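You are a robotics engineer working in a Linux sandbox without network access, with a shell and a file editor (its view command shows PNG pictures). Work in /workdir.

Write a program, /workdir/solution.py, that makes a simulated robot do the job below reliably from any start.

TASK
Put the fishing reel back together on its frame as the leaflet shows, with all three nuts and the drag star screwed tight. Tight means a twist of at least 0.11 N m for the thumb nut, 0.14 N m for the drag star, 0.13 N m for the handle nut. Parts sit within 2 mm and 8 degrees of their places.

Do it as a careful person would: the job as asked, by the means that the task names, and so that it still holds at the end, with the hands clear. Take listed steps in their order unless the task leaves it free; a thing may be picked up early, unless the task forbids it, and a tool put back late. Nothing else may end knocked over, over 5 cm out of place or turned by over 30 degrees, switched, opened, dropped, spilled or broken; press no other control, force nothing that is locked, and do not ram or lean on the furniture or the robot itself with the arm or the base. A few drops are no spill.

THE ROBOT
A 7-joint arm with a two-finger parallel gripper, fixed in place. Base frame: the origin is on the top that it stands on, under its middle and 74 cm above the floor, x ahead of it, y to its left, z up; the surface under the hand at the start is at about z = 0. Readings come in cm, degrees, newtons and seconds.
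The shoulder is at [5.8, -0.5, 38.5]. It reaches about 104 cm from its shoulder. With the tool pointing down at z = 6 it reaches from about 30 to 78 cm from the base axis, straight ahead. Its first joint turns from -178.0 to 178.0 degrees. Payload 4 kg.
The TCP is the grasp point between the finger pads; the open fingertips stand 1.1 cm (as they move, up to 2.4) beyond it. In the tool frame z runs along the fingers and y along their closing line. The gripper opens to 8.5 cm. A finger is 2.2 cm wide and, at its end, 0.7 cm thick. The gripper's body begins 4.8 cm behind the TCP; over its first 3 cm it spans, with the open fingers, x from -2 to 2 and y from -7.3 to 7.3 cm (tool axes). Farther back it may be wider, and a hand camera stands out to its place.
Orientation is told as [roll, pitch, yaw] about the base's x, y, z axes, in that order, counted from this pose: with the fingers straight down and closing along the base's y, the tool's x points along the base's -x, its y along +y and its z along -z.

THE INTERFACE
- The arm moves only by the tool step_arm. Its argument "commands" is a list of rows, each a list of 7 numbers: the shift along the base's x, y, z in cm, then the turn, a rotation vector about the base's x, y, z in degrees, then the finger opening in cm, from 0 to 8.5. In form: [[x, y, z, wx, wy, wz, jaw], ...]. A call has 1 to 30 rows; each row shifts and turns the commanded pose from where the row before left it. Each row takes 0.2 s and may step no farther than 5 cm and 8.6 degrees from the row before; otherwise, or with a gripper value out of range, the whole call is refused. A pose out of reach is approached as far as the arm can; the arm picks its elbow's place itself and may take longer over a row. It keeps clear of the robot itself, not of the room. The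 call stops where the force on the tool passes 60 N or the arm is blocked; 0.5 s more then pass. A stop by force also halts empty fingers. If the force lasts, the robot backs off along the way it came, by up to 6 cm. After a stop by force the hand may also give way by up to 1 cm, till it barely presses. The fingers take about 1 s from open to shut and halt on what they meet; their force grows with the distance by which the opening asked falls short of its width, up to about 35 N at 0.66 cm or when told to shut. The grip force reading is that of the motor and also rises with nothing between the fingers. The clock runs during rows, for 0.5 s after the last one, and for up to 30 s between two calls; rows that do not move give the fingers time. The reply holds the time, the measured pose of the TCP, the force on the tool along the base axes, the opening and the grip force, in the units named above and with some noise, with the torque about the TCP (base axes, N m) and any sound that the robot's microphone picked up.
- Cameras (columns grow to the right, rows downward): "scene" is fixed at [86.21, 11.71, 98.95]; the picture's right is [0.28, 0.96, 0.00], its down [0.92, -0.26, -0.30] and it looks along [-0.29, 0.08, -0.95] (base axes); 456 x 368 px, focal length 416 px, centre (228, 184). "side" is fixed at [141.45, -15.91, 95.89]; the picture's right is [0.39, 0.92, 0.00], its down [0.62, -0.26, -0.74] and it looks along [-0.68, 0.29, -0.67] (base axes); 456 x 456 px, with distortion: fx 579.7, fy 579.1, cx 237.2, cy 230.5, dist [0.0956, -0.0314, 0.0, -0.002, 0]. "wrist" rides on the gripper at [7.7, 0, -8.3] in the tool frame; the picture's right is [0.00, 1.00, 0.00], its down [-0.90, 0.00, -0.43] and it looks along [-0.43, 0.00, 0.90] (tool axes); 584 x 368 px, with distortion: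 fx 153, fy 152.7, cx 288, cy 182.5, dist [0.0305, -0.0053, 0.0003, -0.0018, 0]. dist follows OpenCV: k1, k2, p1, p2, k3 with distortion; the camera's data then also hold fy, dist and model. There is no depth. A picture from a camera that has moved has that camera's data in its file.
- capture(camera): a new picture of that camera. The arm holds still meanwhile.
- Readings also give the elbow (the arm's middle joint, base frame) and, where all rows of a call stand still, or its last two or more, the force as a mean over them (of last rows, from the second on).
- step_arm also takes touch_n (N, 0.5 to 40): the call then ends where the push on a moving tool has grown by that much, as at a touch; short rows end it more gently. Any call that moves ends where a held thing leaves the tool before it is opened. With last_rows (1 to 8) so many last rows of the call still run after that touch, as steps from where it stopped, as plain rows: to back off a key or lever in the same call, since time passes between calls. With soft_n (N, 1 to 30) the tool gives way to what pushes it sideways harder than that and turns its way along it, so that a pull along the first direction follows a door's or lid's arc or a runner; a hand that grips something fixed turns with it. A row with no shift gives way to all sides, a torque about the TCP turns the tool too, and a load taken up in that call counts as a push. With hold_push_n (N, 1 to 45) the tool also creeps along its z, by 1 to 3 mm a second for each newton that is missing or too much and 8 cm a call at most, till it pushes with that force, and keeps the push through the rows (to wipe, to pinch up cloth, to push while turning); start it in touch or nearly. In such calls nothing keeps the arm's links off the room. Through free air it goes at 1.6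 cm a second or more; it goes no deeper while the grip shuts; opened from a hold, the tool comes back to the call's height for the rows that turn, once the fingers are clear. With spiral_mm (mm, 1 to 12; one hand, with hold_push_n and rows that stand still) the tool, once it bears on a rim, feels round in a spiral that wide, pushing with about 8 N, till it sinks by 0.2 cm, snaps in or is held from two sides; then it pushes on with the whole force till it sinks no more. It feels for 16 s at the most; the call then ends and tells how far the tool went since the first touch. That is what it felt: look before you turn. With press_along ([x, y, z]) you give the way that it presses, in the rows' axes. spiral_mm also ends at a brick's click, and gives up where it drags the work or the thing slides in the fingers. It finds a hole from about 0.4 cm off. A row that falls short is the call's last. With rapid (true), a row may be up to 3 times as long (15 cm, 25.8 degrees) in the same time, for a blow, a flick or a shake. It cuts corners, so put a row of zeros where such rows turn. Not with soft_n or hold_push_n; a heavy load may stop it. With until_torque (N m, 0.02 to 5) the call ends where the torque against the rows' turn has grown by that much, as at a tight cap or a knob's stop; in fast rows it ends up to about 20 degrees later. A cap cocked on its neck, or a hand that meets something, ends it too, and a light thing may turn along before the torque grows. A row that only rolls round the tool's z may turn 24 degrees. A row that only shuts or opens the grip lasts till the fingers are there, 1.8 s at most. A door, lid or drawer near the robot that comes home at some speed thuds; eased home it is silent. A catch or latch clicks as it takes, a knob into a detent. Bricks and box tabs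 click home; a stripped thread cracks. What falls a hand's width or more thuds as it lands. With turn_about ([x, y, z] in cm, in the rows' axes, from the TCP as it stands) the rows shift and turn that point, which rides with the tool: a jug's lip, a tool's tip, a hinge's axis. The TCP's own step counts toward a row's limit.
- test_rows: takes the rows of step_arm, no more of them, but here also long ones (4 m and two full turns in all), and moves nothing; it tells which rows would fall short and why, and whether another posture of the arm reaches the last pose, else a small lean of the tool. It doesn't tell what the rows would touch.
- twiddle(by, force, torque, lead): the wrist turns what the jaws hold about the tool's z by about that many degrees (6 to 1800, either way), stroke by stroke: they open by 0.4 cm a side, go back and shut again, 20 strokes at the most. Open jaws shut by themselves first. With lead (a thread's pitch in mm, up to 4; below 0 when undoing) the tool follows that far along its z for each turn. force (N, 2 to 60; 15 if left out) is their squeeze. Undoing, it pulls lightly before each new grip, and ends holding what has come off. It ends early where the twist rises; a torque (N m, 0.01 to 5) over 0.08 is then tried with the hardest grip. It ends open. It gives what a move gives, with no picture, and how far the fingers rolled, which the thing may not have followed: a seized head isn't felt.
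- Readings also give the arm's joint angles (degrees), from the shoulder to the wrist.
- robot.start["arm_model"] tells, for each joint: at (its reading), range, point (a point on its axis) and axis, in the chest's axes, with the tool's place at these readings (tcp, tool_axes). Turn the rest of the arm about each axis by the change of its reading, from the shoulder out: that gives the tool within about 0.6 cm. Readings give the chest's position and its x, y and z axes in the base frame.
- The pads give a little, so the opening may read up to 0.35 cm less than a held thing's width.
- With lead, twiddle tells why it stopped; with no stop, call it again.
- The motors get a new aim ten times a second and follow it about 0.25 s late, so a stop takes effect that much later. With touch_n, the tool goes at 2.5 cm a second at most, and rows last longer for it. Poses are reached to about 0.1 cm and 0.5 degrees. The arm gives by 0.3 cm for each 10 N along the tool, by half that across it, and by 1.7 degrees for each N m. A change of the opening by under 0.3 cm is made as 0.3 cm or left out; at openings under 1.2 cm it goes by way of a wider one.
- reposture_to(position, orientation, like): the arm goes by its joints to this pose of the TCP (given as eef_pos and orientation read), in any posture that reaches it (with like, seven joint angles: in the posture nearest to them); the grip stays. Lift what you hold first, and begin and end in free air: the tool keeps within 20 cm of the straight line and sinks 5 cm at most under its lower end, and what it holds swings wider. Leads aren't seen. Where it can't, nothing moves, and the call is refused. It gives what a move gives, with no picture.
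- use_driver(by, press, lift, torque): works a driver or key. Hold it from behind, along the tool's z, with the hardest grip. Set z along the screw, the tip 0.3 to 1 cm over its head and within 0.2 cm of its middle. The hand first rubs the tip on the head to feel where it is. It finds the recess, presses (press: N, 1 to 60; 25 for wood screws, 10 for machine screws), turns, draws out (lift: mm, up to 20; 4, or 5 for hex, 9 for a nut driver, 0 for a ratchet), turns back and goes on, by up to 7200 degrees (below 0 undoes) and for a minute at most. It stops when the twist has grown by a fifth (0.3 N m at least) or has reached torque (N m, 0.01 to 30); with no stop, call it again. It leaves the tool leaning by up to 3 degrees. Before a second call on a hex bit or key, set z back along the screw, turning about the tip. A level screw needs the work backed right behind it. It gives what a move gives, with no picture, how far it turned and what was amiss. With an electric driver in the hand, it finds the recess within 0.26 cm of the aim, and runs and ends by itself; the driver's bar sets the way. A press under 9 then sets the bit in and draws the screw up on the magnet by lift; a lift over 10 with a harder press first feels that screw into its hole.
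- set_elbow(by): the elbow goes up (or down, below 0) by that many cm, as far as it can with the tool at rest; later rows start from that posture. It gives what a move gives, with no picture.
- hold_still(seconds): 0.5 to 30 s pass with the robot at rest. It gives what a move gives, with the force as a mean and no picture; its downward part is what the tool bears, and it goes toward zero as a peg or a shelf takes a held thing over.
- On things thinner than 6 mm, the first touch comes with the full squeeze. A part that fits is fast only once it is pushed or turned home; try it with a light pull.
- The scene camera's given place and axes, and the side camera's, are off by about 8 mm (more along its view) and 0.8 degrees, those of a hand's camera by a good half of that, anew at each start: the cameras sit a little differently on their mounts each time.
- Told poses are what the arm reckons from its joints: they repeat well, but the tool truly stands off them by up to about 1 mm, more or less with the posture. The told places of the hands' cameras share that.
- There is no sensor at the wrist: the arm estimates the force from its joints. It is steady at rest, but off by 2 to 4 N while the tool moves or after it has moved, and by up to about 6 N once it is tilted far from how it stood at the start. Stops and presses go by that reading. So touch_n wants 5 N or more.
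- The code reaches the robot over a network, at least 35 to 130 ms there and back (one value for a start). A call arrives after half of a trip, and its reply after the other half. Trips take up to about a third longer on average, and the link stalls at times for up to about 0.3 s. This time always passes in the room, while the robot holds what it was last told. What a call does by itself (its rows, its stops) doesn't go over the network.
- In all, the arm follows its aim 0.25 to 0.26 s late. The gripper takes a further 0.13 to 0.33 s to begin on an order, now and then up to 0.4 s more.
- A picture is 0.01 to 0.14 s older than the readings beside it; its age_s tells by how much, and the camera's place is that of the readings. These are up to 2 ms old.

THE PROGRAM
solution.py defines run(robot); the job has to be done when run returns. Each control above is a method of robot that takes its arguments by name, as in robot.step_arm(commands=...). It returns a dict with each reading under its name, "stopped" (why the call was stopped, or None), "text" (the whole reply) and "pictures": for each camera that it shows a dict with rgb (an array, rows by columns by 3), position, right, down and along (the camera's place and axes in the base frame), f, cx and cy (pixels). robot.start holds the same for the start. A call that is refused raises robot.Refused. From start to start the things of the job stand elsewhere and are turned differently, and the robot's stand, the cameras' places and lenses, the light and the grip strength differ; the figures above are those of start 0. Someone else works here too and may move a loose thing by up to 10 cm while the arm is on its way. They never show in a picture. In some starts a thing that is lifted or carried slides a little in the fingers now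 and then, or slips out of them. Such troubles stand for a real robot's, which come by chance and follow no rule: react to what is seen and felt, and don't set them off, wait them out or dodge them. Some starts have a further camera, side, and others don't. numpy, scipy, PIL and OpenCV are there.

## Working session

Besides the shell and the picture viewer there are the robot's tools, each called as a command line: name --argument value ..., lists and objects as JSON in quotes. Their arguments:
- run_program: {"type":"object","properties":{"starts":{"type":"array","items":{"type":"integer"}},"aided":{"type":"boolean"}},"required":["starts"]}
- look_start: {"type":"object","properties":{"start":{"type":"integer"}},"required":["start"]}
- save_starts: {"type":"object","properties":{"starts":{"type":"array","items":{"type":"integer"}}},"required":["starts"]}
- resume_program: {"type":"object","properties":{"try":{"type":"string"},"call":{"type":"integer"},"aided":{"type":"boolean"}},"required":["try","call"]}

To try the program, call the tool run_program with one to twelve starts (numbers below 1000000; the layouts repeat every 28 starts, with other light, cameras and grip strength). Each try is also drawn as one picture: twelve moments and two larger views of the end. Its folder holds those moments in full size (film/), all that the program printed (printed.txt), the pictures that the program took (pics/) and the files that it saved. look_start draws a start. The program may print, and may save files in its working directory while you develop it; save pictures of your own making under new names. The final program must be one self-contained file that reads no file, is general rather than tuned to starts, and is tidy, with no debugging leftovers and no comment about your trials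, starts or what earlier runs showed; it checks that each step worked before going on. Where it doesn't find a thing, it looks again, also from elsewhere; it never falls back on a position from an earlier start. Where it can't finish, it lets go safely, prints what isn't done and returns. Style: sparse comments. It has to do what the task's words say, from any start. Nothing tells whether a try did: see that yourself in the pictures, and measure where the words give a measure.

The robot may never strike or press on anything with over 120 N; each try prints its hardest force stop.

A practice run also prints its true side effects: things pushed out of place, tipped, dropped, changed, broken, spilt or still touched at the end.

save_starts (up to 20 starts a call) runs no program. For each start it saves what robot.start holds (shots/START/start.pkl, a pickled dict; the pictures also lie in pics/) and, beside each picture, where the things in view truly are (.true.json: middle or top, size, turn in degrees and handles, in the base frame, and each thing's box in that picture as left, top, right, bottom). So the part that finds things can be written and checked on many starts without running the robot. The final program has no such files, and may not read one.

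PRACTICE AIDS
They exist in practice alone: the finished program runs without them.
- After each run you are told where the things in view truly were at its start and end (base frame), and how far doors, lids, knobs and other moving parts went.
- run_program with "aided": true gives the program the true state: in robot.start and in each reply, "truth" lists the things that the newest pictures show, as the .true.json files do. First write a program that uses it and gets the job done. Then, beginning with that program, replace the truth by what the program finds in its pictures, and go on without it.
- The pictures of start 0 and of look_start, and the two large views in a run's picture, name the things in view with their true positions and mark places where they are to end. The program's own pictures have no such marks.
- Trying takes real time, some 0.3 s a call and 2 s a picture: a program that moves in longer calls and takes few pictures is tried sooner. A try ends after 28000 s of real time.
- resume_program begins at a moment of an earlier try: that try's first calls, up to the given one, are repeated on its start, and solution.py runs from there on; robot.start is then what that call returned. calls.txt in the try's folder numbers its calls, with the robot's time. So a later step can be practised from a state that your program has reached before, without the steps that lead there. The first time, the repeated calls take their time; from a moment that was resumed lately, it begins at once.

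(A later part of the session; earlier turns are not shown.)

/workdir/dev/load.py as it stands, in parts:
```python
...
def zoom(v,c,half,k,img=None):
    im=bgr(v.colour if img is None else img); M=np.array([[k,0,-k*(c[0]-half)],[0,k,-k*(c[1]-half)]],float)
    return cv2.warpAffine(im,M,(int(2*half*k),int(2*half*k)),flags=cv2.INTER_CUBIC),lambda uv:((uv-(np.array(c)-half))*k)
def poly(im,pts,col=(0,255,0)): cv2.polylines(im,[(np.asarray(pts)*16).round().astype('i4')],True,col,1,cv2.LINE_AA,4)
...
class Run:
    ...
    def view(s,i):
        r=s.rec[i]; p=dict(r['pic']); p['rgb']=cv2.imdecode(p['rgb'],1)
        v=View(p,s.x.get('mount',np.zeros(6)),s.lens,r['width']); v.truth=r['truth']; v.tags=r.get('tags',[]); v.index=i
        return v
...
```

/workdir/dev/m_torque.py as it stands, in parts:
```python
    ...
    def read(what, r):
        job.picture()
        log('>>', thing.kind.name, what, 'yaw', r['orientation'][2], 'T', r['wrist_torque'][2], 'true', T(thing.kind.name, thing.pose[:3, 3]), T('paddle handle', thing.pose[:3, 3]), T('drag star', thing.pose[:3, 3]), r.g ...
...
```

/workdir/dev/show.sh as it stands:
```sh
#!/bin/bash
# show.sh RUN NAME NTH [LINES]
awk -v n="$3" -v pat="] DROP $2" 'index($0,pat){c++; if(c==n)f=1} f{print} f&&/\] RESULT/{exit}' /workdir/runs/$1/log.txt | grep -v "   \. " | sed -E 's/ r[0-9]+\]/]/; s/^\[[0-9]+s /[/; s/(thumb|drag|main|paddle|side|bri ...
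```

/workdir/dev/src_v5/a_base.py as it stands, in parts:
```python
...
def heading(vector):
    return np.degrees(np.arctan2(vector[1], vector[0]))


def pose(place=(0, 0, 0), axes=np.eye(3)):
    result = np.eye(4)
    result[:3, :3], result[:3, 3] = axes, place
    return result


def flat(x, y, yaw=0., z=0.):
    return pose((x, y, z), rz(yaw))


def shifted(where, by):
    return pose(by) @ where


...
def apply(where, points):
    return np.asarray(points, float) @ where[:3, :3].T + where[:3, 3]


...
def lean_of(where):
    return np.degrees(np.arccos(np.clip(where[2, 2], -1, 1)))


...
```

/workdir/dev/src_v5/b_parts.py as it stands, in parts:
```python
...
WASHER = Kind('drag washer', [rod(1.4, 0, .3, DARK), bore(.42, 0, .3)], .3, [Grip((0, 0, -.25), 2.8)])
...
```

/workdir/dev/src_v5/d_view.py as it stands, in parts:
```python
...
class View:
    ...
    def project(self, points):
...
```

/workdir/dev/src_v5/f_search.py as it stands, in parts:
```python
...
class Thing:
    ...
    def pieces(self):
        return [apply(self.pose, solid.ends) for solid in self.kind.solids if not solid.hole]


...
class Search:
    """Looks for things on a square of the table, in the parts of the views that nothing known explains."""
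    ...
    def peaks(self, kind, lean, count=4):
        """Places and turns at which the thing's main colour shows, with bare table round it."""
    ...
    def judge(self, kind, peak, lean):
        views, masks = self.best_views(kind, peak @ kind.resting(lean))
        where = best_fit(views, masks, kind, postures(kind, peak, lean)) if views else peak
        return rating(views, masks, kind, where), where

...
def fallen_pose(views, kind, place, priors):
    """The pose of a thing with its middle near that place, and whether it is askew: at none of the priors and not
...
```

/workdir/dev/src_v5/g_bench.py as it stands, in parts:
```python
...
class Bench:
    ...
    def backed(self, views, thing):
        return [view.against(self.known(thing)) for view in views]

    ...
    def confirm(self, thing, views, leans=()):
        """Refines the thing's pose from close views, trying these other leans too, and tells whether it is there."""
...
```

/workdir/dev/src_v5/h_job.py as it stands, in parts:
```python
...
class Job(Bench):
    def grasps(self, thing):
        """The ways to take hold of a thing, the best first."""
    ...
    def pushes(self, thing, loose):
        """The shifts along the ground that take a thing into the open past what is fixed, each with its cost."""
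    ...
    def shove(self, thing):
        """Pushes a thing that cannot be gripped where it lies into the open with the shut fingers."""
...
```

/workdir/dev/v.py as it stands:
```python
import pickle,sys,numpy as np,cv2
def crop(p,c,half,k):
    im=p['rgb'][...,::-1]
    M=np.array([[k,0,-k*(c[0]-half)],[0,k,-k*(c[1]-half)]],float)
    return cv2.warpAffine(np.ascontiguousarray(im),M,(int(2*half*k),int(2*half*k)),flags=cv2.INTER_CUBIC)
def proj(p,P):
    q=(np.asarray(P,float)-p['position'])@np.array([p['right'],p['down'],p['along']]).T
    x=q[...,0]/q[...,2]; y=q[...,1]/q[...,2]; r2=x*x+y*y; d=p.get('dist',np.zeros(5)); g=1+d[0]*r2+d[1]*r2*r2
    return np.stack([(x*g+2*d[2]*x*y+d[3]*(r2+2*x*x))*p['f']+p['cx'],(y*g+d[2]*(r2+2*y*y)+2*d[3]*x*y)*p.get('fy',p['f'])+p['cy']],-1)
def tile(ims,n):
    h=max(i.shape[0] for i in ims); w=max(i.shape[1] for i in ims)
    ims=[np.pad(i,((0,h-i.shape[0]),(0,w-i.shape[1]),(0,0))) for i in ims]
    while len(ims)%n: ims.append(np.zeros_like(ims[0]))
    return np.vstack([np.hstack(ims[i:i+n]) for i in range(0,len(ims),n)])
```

```bash
cd /workdir; grep -E "^\[[0-9]+s #(36[2-9]|37[0-2]) " runs/026_start30/log.txt | grep "  \. " | sed -E 's/ r[0-9]+\]/]/; s/ +/ /g' | cut -c1-200; echo; grep -E "^\[[0-9]+s #(71[6-9]|72[0-1]) " runs/026_start46/log.txt | grep "  \. " | sed -E 's/ r[0-9]+\]/]/; s/ +/ /g' | cut -c1-200
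export OMP_NUM_THREADS=1; cat > /tmp/a.py <<'E'
exec(open('/workdir/dev/load.py').read())
ims=[]
for name,idx,c in (('026_start30',(141,142,143),(36.1,33.6,.8)),('026_start46',(253,256,257),(29,28,.9))):
    r=Run(name)
    for i in idx:
        v=r.view(i); p=v.project(np.array(c)); im,f=zoom(v,p,70,3); ims.append(im)
    print([(t['name'],t['centre']) for t in v.truth if np.hypot(t['centre'][0]-c[0],t['centre'][1]-c[1])<10])
    del r
cv2.imwrite('/workdir/pics/m.png',tile(ims,3))
E
rm -f pics/m.png; python /tmp/a.py
```

```text
[1243s #362 p144] . step 1 p [24.27, 33.88, 11.06] o [0.1, -0.1, -131.8] F [3.6, -1.7, -0.2] w 0.0 g 29.0 q [61, 39, 0, 118, 0, 22, -13] ['mean force: [3.63, -1.65, -0.25]']
[1245s #363 p144] . step 1 p [24.22, 33.91, 14.14] o [0.1, 0.0, -131.7] F [2.4, 0.7, -0.7] w 0.0 g 29.2 q [62, 35, 0, 118, 0, 27, -14] 
[1250s #364 p144] . repo 0 p [36.09, 24.64, 7.9] o [0.0, 45.1, -90.0] F [-0.6, -0.9, 1.6] w 0.0 g 28.5 q [3, 58, -3, 132, 75, -44, 15] 
[1251s #365 p144] . step 1 p [36.01, 26.76, 5.8] o [-0.1, 45.1, -90.0] F [-0.3, -1.1, 1.6] w 0.0 g 28.9 q [6, 62, -4, 130, 69, -45, 18] 
[1251s #366 p144] . step 1 p [36.04, 27.13, 5.4] o [-0.1, 45.1, -90.0] F [-0.4, -1.5, 1.4] w 0.0 g 28.8 q [7, 63, -4, 130, 68, -45, 18] 
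[1252s #367 p144] . step 1 p [36.04, 27.1, 5.55] o [0.0, 45.1, -90.0] F [0.0, -1.8, 0.7] w 0.0 g 29.5 q [6, 62, -4, 130, 68, -45, 18] 
[1253s #368 p144] . step 1 p [36.02, 27.22, 5.42] o [-0.1, 45.1, -90.0] F [-0.3, -0.9, 1.7] w 0.0 g 28.7 q [7, 63, -4, 130, 68, -45, 18] 
[1254s #369 p144] . step 1 p [36.05, 27.09, 5.5] o [0.1, 44.6, -89.9] F [-0.6, -0.2, 0.9] w 0.0 g 28.3 q [7, 62, -4, 130, 68, -44, 18] 
[1256s #370 p144] . step 5 {'touch_n': 8.0} p [36.07, 28.88, 3.74] o [0.1, 44.6, -89.9] F [0.6, -2.2, 2.6] w 0.0 g 28.7 q [10, 65, -4, 128, 64, -46, 19] ["stopped in row 4: the force on the tool chang
[1257s #371 p144] . step 5 {'touch_n': 8.0} p [35.99, 31.21, 3.74] o [0.1, 44.6, -89.9] F [0.9, -1.7, 0.9] w 0.0 g 29.0 q [13, 65, -6, 127, 61, -45, 19] 
[1259s #372 p144] . step 5 p [36.07, 27.93, 6.65] o [0.1, 44.6, -89.9] F [0.7, 0.2, -0.7] w 0.0 g 28.6 q [8, 60, -5, 130, 68, -43, 16] 

[1771s #717 p257] . step 1 p [33.69, 28.9, 5.96] o [0.1, -38.1, -170.1] F [0.9, -1.2, 2.0] w 3.01 g 0.0 q [35, 66, 0, 79, -16, 72, -15] 
[1773s #718 p257] . step 4 {'touch_n': 8.0} p [31.21, 28.5, 2.75] o [0.1, -38.1, -170.0] F [1.1, -0.8, 1.8] w 3.01 g 0.0 q [36, 68, 0, 83, -17, 66, -14] 
[1774s #719 p257] . step 1 p [31.31, 28.43, 2.75] o [0.1, -38.1, -170.0] F [1.1, -0.7, 2.0] w 0.0 g 34.1 q [35, 68, 0, 83, -16, 66, -14] ['mean force: [1.02, -0.74, 2.45]']
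[1776s #720 p257] . step 1 p [31.23, 28.5, 2.75] o [0.2, -38.1, -170.0] F [1.0, -0.7, 1.5] w 2.88 g 0.1 q [36, 68, 0, 83, -17, 66, -14] ['mean force: [1.04, -0.73, 1.74]']
[1777s #721 p257] . step 4 p [33.68, 28.88, 5.9] o [0.2, -38.1, -170.1] F [0.3, -1.2, 0.8] w 2.88 g 0.0 q [35, 66, 0, 79, -16, 72, -15] 
[('line spool', [45.0, 34.0, 6.6]), ('pinion', [36.2, 33.6, 0.8])]
[('thumb nut', [28.4, 28.0, 0.9]), ('washer peg', [26.1, 26.3, 1.1])]
```

View /workdir/pics/m.png

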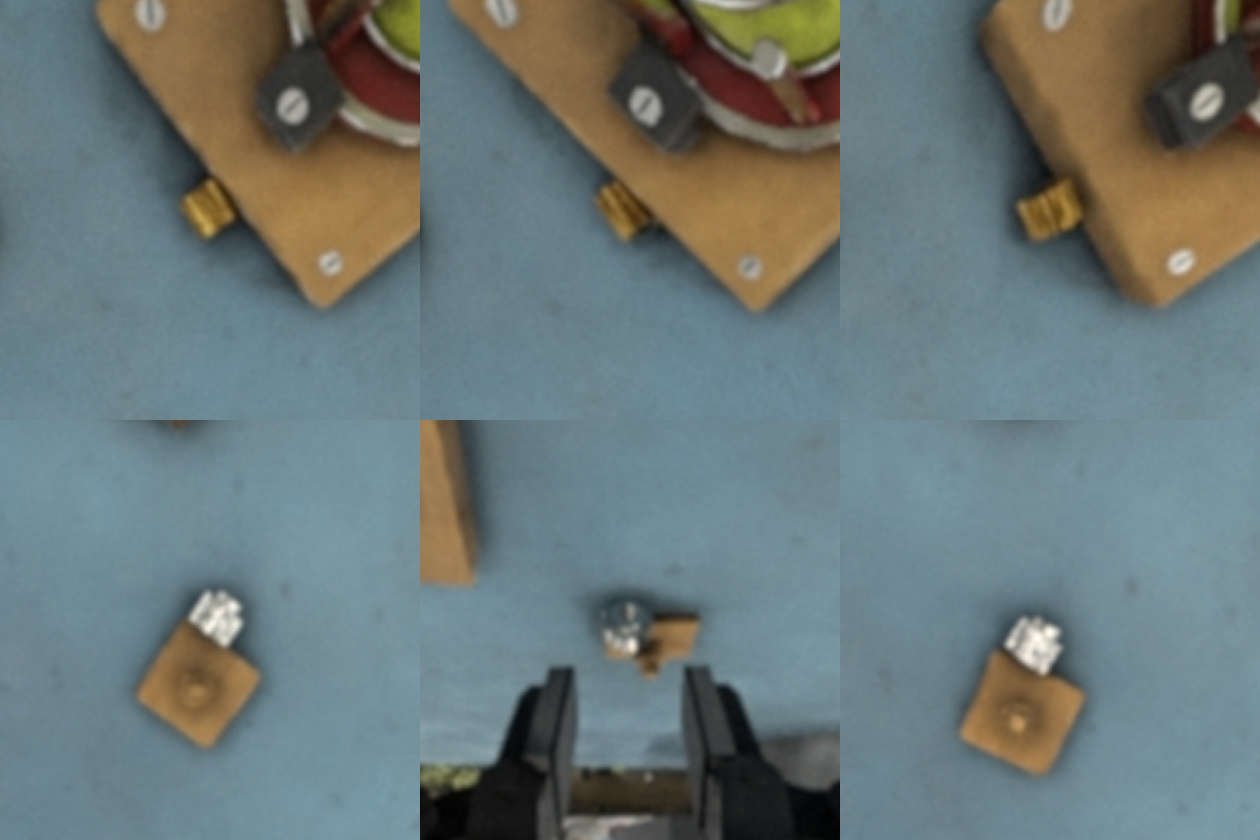

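```bash
cd /workdir; export OMP_NUM_THREADS=1; cat > /tmp/a.py <<'E'
exec(open('/workdir/dev/load.py').read())
class F:
    def __init__(s,st): s.start=st
class Done(Exception): pass
def log(*a):
    if a[0]=='SHOVE': raise Done(a)
r=Run('026_start46'); job=Job(F(r.start)); job.frame=r.x['frame']; job.leaflet=r.x['leaflet']
d=[d for d in r.x['drops'] if d['name']=='thumb nut'][0]
for t,(n,p,f) in zip(job.things,d['known']): t.pose=p; t.fitted=f
print([(n,None if p is None else p[:3,3].round(1),f) for n,p,f in d['known']])
print([(t['name'],t['centre'],t['yaw']) for t in r.view(253).truth if 'peg' in t['name'] or 'block' in t['name']])
print([(t['name'],t['centre'],t['yaw']) for t in r.view(258).truth if 'peg' in t['name'] or 'block' in t['name']])
n=job.things[7]; n.pose=r.view(256).tags[0][2]; print(n.pose, n.middle, heading(job.things[-1].pose[:3,0]))
g=job.grasps(n); print(len(g)); print(n.pose@g[0].hold, g[0])
n.pose=shifted(n.pose,(-1.25,-.12,0)); print(len(job.grasps(n)))
print(list(job.pushes(n,[]))[:10])
try: job.shove(n); print('none')
except Done as e: print(e)
E
python /tmp/a.py
```

```text
[('line spool', array([54.9, 29. ,  2.5]), True), ('bridge plate', array([54.9, 29. ,  8.4]), True), ('pinion', array([54.9, 29. ,  8.9]), True), ('main gear', array([54.9, 26.3,  8.9]), True), ('screw head', array([0., 0., 0.]), False), ('drag sleeve', array([45.9,  8. ,  0. ]), False), ('side cover', array([60.6,  4.9,  0. ]), False), ('thumb nut', None, False), ('thumb nut', array([79.9, 24.1,  0. ]), False), ('drag star', array([83.5, 35. ,  0. ]), False), ('paddle handle', array([67.3, 45.6,  0. ]), False), ('handle nut', array([56. , 41.1,  0. ]), False), ('spool block', array([35.9, 37. ,  0. ]), False), ('washer peg', array([27.6, 26.9,  0. ]), False)]
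[('washer peg', [27.2, 26.7, 1.1], 12.0), ('spool block', [35.8, 37.0, 0.7], 1.0)]
[('washer peg', [26.1, 26.3, 1.1], 23.0), ('spool block', [35.8, 37.0, 0.7], 1.0)]
[[ 0.211  0.    -0.977 30.333]
 [-0.977  0.    -0.211 28.281]
 [ 0.     1.     0.     0.9  ]
 [ 0.     0.     0.     1.   ]] [29.626 28.128  0.   ] 8.030134961725777
44
[[ 0.77   0.211 -0.602 31.232]
 [ 0.167 -0.977 -0.13  28.475]
 [-0.616  0.    -0.788  2.753]
 [ 0.     0.     0.     1.   ]] Grasp(hold=array([[ 0.   ,  1.   ,  0.   , -0.   ],
       [-0.616,  0.   , -0.788,  1.853],
       [-0.788, -0.   ,  0.616, -0.92 ],
       [ 0.   ,  0.   ,  0.   ,  1.   ]]), width=1.74, opening=2.84, direct=False)
0
[(array([2., 0., 0.]), np.float64(8.522264503318372)), (array([4., 0., 0.]), np.float64(5.208168534761205)), (array([6., 0., 0.]), 2.0), (array([8., 0., 0.]), 2.6666666666666665), (array([10.,  0.,  0.]), 3.3333333333333335), (array([12.,  0.,  0.]), 4.0), (array([14.,  0.,  0.]), np.float64(5.230797288203407)), (array([1.932, 0.518, 0.   ]), np.float64(8.512318746759014)), (array([3.864, 1.035, 0.   ]), np.float64(5.179054829720713)), (array([5.796, 1.553, 0.   ]), np.float64(3.8781993179916103))]
none
```

```bash
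cd /workdir; export OMP_NUM_THREADS=1; grep -B3 -A3 REFUSED runs/019_*/log.txt | sed -E 's/runs\/(...)_start//; s/\/log.txt//; s/ r[0-9]+\]/]/; s/F \[[^]]*\]//; s/ +/ /g' | cut -c1-190; cat > /tmp/a.py <<'E'
exec(open('/workdir/dev/load.py').read())
class F:
    def __init__(s,st): s.start=st
WASHER.leans=(90,)
for name in ('026_start28','026_start34','026_start46'):
    r=Run(name); job=Job(F(r.start)); job.frame=r.x['frame']; job.leaflet=r.x['leaflet']
    d=[d for d in r.x['drops'] if d['name']=='drag washer'][0]
    for t,(n,p,f) in zip(job.things,d['known']): t.pose=p; t.fitted=f
    print(name,d['truth']['centre'],d['truth']['yaw'],d['first'],d['last'],d['here'])
    n0=d['first']; c=np.array(d['truth']['centre'])
    idx=[i for i in range(n0+1,d['last']) if r.rec[i]['pic']['position'][2]>24]
    print(idx)
    for k in (3,6,12,len(idx)):
        views=[r.view(i) for i in idx[:k]]
        s=Search(views,job.frame[:2,3],40,job.pieces())
        for lean in (0,90):
            pk=s.peaks(WASHER,lean)
            print(k,lean,[(p[:2,3].round(1),round(s.judge(WASHER,p,lean)[0],2)) for p in pk])
    del r
E
python /tmp/a.py
```

```text
105-[1017s #338 p58] gripped paddle handle 1.76 0.237
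105-[1018s #339 p58] . step 2 p [87.59, 4.06, 3.93] o [-0.2, -29.9, -42.2] w 1.76 g 41.3 q [11, 87, -2, 22, 32, 56, 112] 
105-[1021s #340 p58] . step 2 p [87.55, 4.16, 9.89] o [0.0, -29.9, -42.2] w 1.76 g 41.2 q [11, 80, -3, 26, 31, 58, 114] 
105:[1021s #340 p58] . reposture_to REFUSED it found no way there; nothing moved
105-[1026s #341 p58] . step 21 p [58.46, 10.4, 25.8] o [-2.9, -24.7, -168.4] w 0.0 g 33.3 q [10, 58, 2, 44, -4, 102, 2] ['heard: thud', 'stopped in row 20: the held thing left the tool; the 
105-[1028s #342 p58] . step 1 p [58.49, 10.37, 25.85] o [-3.0, -24.7, -168.3] w 2.88 g 0.1 q [10, 58, 2, 44, -4, 102, 2] ['mean force: [-2.79, -1.94, -0.88]']
105-[1032s #343 p58] . repo 0 p [47.63, 9.63, 20.6] o [-0.2, -0.2, -167.1] w 2.88 g 0.0 q [13, 31, 0, 106, 0, 43, 0] 
026_start28 [40.0, -0.5, 1.3] 79.0 37 103 [42.79 26.33 15.85]
[38, 39, 40, 55, 56, 57, 62, 63, 64, 68, 69, 70, 74, 75, 76, 77, 78, 79, 80, 81, 82, 83, 84, 85, 86, 87, 88, 89, 102]
3 0 [(array([59.7, 15.8]), np.float64(0.13)), (array([35.4, 37.1]), np.float64(0.17)), (array([35.4, 35. ]), np.float64(0.16)), (array([31.2, 32.6]), np.float64(0.11))]
3 90 [(array([32.4, 33.2]), np.float64(0.5)), (array([30.6, 32.9]), np.float64(0.5)), (array([27., 35.]), np.float64(0.04)), (array([32.7, 40.7]), np.float64(0.08))]
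6 0 [(array([35.4, 37.1]), np.float64(0.17)), (array([59.7, 15.8]), np.float64(0.12)), (array([35.7, 35.3]), np.float64(0.17)), (array([54.9, 35.6]), np.float64(0.12))]
6 90 [(array([34.8, 38.3]), np.float64(0.43)), (array([35.1, 36.5]), np.float64(0.47)), (array([54., 35.]), np.float64(0.39)), (array([32.4, 33.2]), np.float64(0.17))]
12 0 [(array([35.4, 37.4]), np.float64(0.17)), (array([59.7, 15.8]), np.float64(0.13)), (array([35.7, 35.6]), np.float64(0.17)), (array([43.5, 22.4]), np.float64(0.13))]
12 90 [(array([43.8, 22.7]), np.float64(0.24)), (array([34.8, 38.3]), np.float64(0.43)), (array([45.6, 23. ]), np.float64(0.16)), (array([35.1, 36.5]), np.float64(0.44))]
29 0 [(array([35.4, 37.1]), np.float64(0.17)), (array([35.7, 35.3]), np.float64(0.16)), (array([59.7, 15.8]), np.float64(0.15)), (array([47.7, 35.6]), np.float64(0.11))]
29 90 [(array([34.8, 37.4]), np.float64(0.24)), (array([35.1, 39.2]), np.float64(0.49)), (array([35.1, 35.6]), np.float64(0.43)), (array([44.1, 22.7]), np.float64(0.22))]
026_start34 [82.3, -7.5, 1.3] 167.0 93 169 [63.09 -5.4  20.64]
[94, 95, 96, 101, 102, 103, 108, 109, 110, 111, 112, 113, 114, 115, 116, 117, 118, 119, 120, 121, 122, 123, 130, 131, 132, 137, 138, 139, 144, 145, 146, 147, 148, 149, 150, 151, 152, 153, 154, 155, 156, 157, 158, 159]
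3 0 [(array([ 61.5, -15.5]), np.float64(0.22)), (array([ 62.4, -20.9]), np.float64(0.21)), (array([82.8, -7.4]), np.float64(0.18)), (array([ 60.9, -22.4]), np.float64(0.15))]
3 90 [(array([82.5, -7.4]), np.float64(0.67)), (array([ 62.7, -21.5]), np.float64(0.41)), (array([ 60.9, -14.6]), np.float64(0.16)), (array([ 57.3, -14.9]), np.float64(0.21))]
6 0 [(array([ 61.5, -15.5]), np.float64(0.19)), (array([ 54. , -12.8]), np.float64(0.12)), (array([ 56.7, -15.5]), np.float64(0.14)), (array([82.8, -7.4]), np.float64(0.16))]
6 90 [(array([ 57.3, -14.9]), np.float64(0.3)), (array([50.4, -8. ]), np.float64(0.17)), (array([82.5, -7.4]), np.float64(0.62)), (array([65.7, -5.9]), np.float64(0.53))]
12 0 [(array([ 60.9, -28.1]), np.float64(0.22)), (array([ 62.4, -29.6]), np.float64(0.19)), (array([ 61.5, -15.5]), np.float64(0.19)), (array([ 54. , -12.8]), np.float64(0.11))]
12 90 [(array([ 57.3, -14.9]), np.float64(0.3)), (array([82.5, -7.4]), np.float64(0.62)), (array([50.4, -8. ]), np.float64(0.27)), (array([ 55.8, -13.4]), np.float64(0.27))]
44 0 [(array([ 17.4, -32.6]), np.float64(0.1)), (array([ 61.5, -28.7]), np.float64(0.18)), (array([21. , 26.8]), np.float64(0.13)), (array([ 61.5, -15.5]), np.float64(0.21))]
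44 90 [(array([ 61.5, -27.2]), np.float64(0.44)), (array([65.7, -5.9]), np.float64(0.5)), (array([ 63. , -28.7]), np.float64(0.25)), (array([21.6, 27.1]), np.float64(0.49))]
026_start46 [60.2, 13.7, 1.3] 130.0 48 211 [53.42 27.2  20.98]
[49, 50, 51, 52, 53, 54, 61, 62, 63, 75, 76, 77, 81, 82, 83, 90, 91, 92, 93, 94, 95, 96, 97, 98, 99, 100, 101, 102, 103, 104, 105, 111, 112, 113, 120, 121, 122, 133, 134, 135, 139, 140, 141, 148, 149, 150, 151, 152, 153, 154, 155, 156, 157, 158, 159, 160, 161, 162, 163, 169, 170, 171, 178, 179, 180, 187, 188, 189, 190, 191, 192, 193, 194, 195, 196, 197, 198, 199, 200, 201, 202]
3 0 [(array([60.3, 13.4]), np.float64(0.22)), (array([49.8, 22.4]), np.float64(0.18)), (array([63. , 14.9]), np.float64(0.15)), (array([55.8, 41. ]), np.float64(0.14))]
3 90 [(array([60. , 13.7]), np.float64(0.69)), (array([60. , 22.7]), np.float64(0.36)), (array([37.5, 33.2]), np.float64(0.55)), (array([51. , 22.7]), np.float64(0.24))]
6 0 [(array([63. , 14.9]), np.float64(0.15)), (array([49.8, 22.7]), np.float64(0.16)), (array([60.6, 13.7]), np.float64(0.18)), (array([60. , 22.7]), np.float64(0.11))]
6 90 [(array([50.1, 22.7]), np.float64(0.42)), (array([37.2, 40.7]), np.float64(0.25)), (array([59.7, 22.7]), np.float64(0.38)), (array([35.4, 41. ]), np.float64(0.24))]
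12 0 [(array([63. , 14.9]), np.float64(0.15)), (array([49.8, 22.7]), np.float64(0.16)), (array([40.2, 38.3]), np.float64(0.18)), (array([36.6, 41.3]), np.float64(0.12))]
12 90 [(array([39.6, 38. ]), np.float64(0.5)), (array([50.1, 22.7]), np.float64(0.42)), (array([59.7, 22.7]), np.float64(0.38)), (array([39.9, 36.2]), np.float64(0.55))]
81 0 [(array([63. , 14.9]), np.float64(0.18)), (array([49.8, 22.7]), np.float64(0.16)), (array([60.3, 13.4]), np.float64(0.27)), (array([37.2, 41.3]), np.float64(0.15))]
81 90 [(array([50.1, 22.7]), np.float64(0.35)), (array([36.9, 40.7]), np.float64(0.27)), (array([48.3, 23. ]), np.float64(0.12)), (array([54.9, 22.7]), np.float64(0.61))]
```

```bash
cd /workdir; dev/show.sh 026_start46 "drag washer" 1 150 | grep -v "\] fallen" | cut -c1-100 | awk '/stray/ && last ~ /confirm|stray2/ {next} {print; last=$0}' | head -60; echo; dev/show.sh 026_start34 "drag washer" 1 150 | grep -v "\] fallen" | cut -c1-100 | head -24
```

```text
[#189 p49] DROP washer share 0.7 from [-1.47 -1.85 20.98] at [ 5.28 -15.36 1.3 ] z 1.3 tilt 90 away 
[#196 p52] likeliest [ 0. -2075.16 -2092.2 -2091.51 -2157.99 -2270.86 -2438.43 -2858.76 -3082.68 -33
[#196 p52] SLIP washer [43.8 30.68 16.56]
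[#196 p52] SEEK washer [43.8 30.68 0. ] 27
[#202 p55] stray washer [40.2 36.98 1.2 ] 0.15
[#202 p55] stray washer [51.45 35.63 1.65] 0.113
[#208 p58] stray washer [40.2 37.38 1.1 ] 0.131
[#208 p58] stray washer [40.2 34.58 1.9 ] 0.07
[#208 p58] confirm washer [39.9 37.66 0.54] moved 0.27 up -0.212 score 0.362 3 
[#208 p58] TROUBLE there is no way to take hold of the washer
[#214 p61] stray washer [40.12 37.27 1.1 ] 0.126
[#214 p61] stray washer [40.92 35.27 3.1 ] 0.061
[#214 p61] confirm washer [39.62 37.33 0.53] moved 0.248 up 0.258 score 0.294 3 
[#214 p61] SEEK washer [40.04 37.3 0. ] 27
[#221 p64] stray washer [40.04 37.75 1.65] 0.139
[#221 p64] stray washer [37.34 41.35 1.65] 0.127
[#227 p67] stray washer [40.04 37.35 1.1 ] 0.139
[#227 p67] stray washer [40.44 35.75 3.5 ] 0.067
[#227 p67] confirm washer [39.63 37.72 0.52] moved 0.26 up 0.206 score 0.371 3 
[#227 p67] grasp washer direct False tilt 52.0 31.947 opening 3.9 of 22 r 50.658
[#230 p68] confirm washer [38.74 37.72 0.52] moved 0.898 up 0.206 score 0.14 2 
[#230 p68] TROUBLE the washer has moved
[#236 p71] stray washer [40.21 36.91 1.1 ] 0.127
[#236 p71] stray washer [37.81 40.91 1.1 ] 0.054
[#236 p71] confirm washer [39.6 37.19 0.47] moved 0.316 up 0.226 score 0.351 3 
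[#236 p71] TROUBLE there is no way to take hold of the washer
[#242 p74] stray washer [40.18 36.79 1.1 ] 0.12
[#242 p74] stray washer [39.78 38.39 3.5 ] 0.053
[#242 p74] confirm washer [39.59 37.47 0.74] moved 0.265 up 0.222 score 0.339 3 
[#242 p74] grasp washer direct False tilt 60.0 17.463 opening 3.9 of 40 r 50.442
[#245 p75] confirm washer [39.09 37.35 0.74] moved 0.517 up 0.222 score 0.155 2 
[#245 p75] TROUBLE the washer has moved
[#245 p75] SEEK washer [39.77 37.46 0. ] 27
[#252 p78] stray washer [40.22 37.46 1.65] 0.167
[#252 p78] stray washer [37.07 41.06 2.1 ] 0.132
[#258 p81] stray washer [36.27 41.46 1.5 ] 0.106
[#258 p81] stray washer [39.87 38.66 1.5 ] 0.08
[#258 p81] confirm washer [36.62 40.79 0.09] moved 0.263 up 0.2 score 0.303 3 
[#258 p81] SEEK washer [54.89 29.05 0. ] 27
[#265 p84] found washer [60.24 13.55 0. ] 0.0 1.0 0.324
[#272 p87] stray washer [60.24 13.55 1.5 ] 0.242
[#272 p87] stray washer [63.04 15.55 1.5 ] 0.162
[#272 p87] confirm washer [60.23 13.82 1.05] moved 0.031 up 0.335 score 0.236 3 
[#278 p90] confirm washer [59.95 13.73 0.96] moved 0.027 up 0.36 score 0.224 3 
[#278 p90] SEEK washer [54.89 29.05 0. ] 66
[#311 p106] stray washer [60.39 13.65 1.4 ] 0.317
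[#311 p106] stray washer [ 3.19 81.85 1.4 ] 0.206
[#317 p109] stray washer [59.99 14.05 1.5 ] 0.238
[#317 p109] stray washer [63.19 15.65 1.5 ] 0.161
[#317 p109] confirm washer [59.97 13.73 0.94] moved 0.007 up 0.341 score 0.226 3 
[#324 p111] confirm washer [ 2.96 81.91 5.13] moved 0.312 up -0.153 score 0.005 2 
[#324 p111] SEEK washer [39.77 37.46 0. ] 27
[#331 p114] stray washer [40.22 37.46 1.2 ] 0.161
[#331 p114] stray washer [37.07 41.06 2.1 ] 0.133
[#337 p117] stray washer [40.22 37.06 1.1 ] 0.126
[#337 p117] stray washer [41.02 35.06 3.1 ] 0.06
[#337 p117] confirm washer [39.64 37.39 0.37] moved 0.263 up 0.242 score 0.315 3 
[#343 p120] confirm washer [36.63 40.8 -0.01] moved 0.297 up 0.186 score 0.289 3 
[#343 p120] SEEK washer [54.89 29.05 0. ] 27
[#350 p123] stray washer [59.84 14.2 1.65] 0.231

[#360 p94] DROP washer share 0.667 from [-3.52 -4.61 20.64] at [-18.63 -16.66 1.3 ] z 1.3 tilt 90 aw
[#360 p94] SLIP washer [63.09 -5.4 20.63]
[#360 p94] SEEK washer [63.09 -5.4 0. ] 27
[#366 p97] stray washer [ 62.64 -21.15 2.1 ] 0.227
[#366 p97] stray washer [ 61.74 -14.4 2.1 ] 0.19
[#370 p99] stray washer [ 61.84 -22.75 1.5 ] 0.179
[#370 p99] stray washer [ 63.84 -20.75 0.7 ] 0.09
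[#370 p99] confirm washer [ 62.04 -22.76 0.17] moved 0.091 up 0.327 score 0.298 2 
[#374 p101] stray washer [ 61.74 -14.8 1.5 ] 0.209
[#374 p101] stray washer [ 63.74 -12.4 1.5 ] 0.106
[#374 p101] confirm washer [ 60.97 -13.43 -3.14] moved 0.0 up 1.0 score 0.0 2 
[#374 p101] SEEK washer [57.35 -6.19 0. ] 27
[#381 p104] stray washer [ 61.85 -21.94 1.65] 0.225
[#381 p104] stray washer [ 61.4 -14.29 2.1 ] 0.205
[#385 p106] stray washer [ 61.85 -22.74 1.5 ] 0.184
[#385 p106] stray washer [ 60.25 -24.34 3.5 ] 0.096
[#385 p106] confirm washer [ 61.76 -23.22 1.85] moved 0.05 up 0.344 score 0.26 2 
[#389 p108] stray washer [ 61.4 -15.09 1.5 ] 0.209
[#389 p108] stray washer [ 63.4 -12.69 1.5 ] 0.1
[#389 p108] confirm washer [ 61.73 -13.87 0. ] moved 0.928 up 1.0 score 0.206 2 (0,)
[#389 p108] SEEK washer [57.35 -6.19 0. ] 66
[#425 p124] stray washer [82.65 -7.29 1.4 ] 0.322
[#425 p124] stray washer [ 34.25 -63.39 1.4 ] 0.259
[#431 p127] stray washer [82.25 -7.29 1.5 ] 0.295
```

```bash
cd /workdir; export OMP_NUM_THREADS=1; cat > /tmp/a.py <<'E'
exec(open('/workdir/dev/load.py').read())
class F:
    def __init__(s,st): s.start=st
WASHER.leans=(90,)
ims=[]
for name,idx in (('026_start46',(84,85,86)),('026_start34',(124,125,126))):
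    r=Run(name); job=Job(F(r.start)); job.frame=r.x['frame']; job.leaflet=r.x['leaflet']
    d=[d for d in r.x['drops'] if d['name']=='drag washer'][0]
    for t,(n,p,f) in zip(job.things,d['known']): t.pose=p; t.fitted=f
    c=np.array(d['truth']['centre']); views=[r.view(i) for i in idx]
    w=job.things[4]; w.pose=flat(*c[:2]); w.askew=False
    print(job.confirm(w,views,(0,90)), w.pose[:3,3], lean_of(w.pose))
    b=job.backed(views,w); p,a=fallen_pose(b,WASHER,c,[])
    for v in views:
        im,f=zoom(v,v.project(c),30,7)
        for e in np.split(WASHER.solids[0].ends,2): poly(im,f(v.project(apply(w.pose,e))))
        ims.append(im)
    del r
cv2.imwrite('/workdir/pics/m.png',tile(ims,3))
E
rm -f pics/m.png; python /tmp/a.py
```

```text
confirm drag washer [60.194 13.831  0.   ] moved 0.13102223917220496 up 1.0 score 0.14831057871510342 3 (0, 90)
False [60.2 13.7  0. ] 0.0
fallen drag washer [60.2 13.7  1.3] (array([60.097, 13.791,  1.4  ]), 90, 442) (array([60.113, 13.766,  1.108]), 90, 461) (array([60.117, 13.767,  1.101]), 89, 458) 0
confirm drag washer [82.257 -7.556  0.   ] moved 0.07044784692856201 up 1.0 score 0.1436874449537805 3 (0, 90)
False [82.3 -7.5  0. ] 0.0
fallen drag washer [82.3 -7.5  1.3] (array([82.273, -7.488,  1.4  ]), 90, 689) (array([82.278, -7.457,  1.083]), 90, 744) (array([82.275, -7.469,  1.025]), 86, 711) 1
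```

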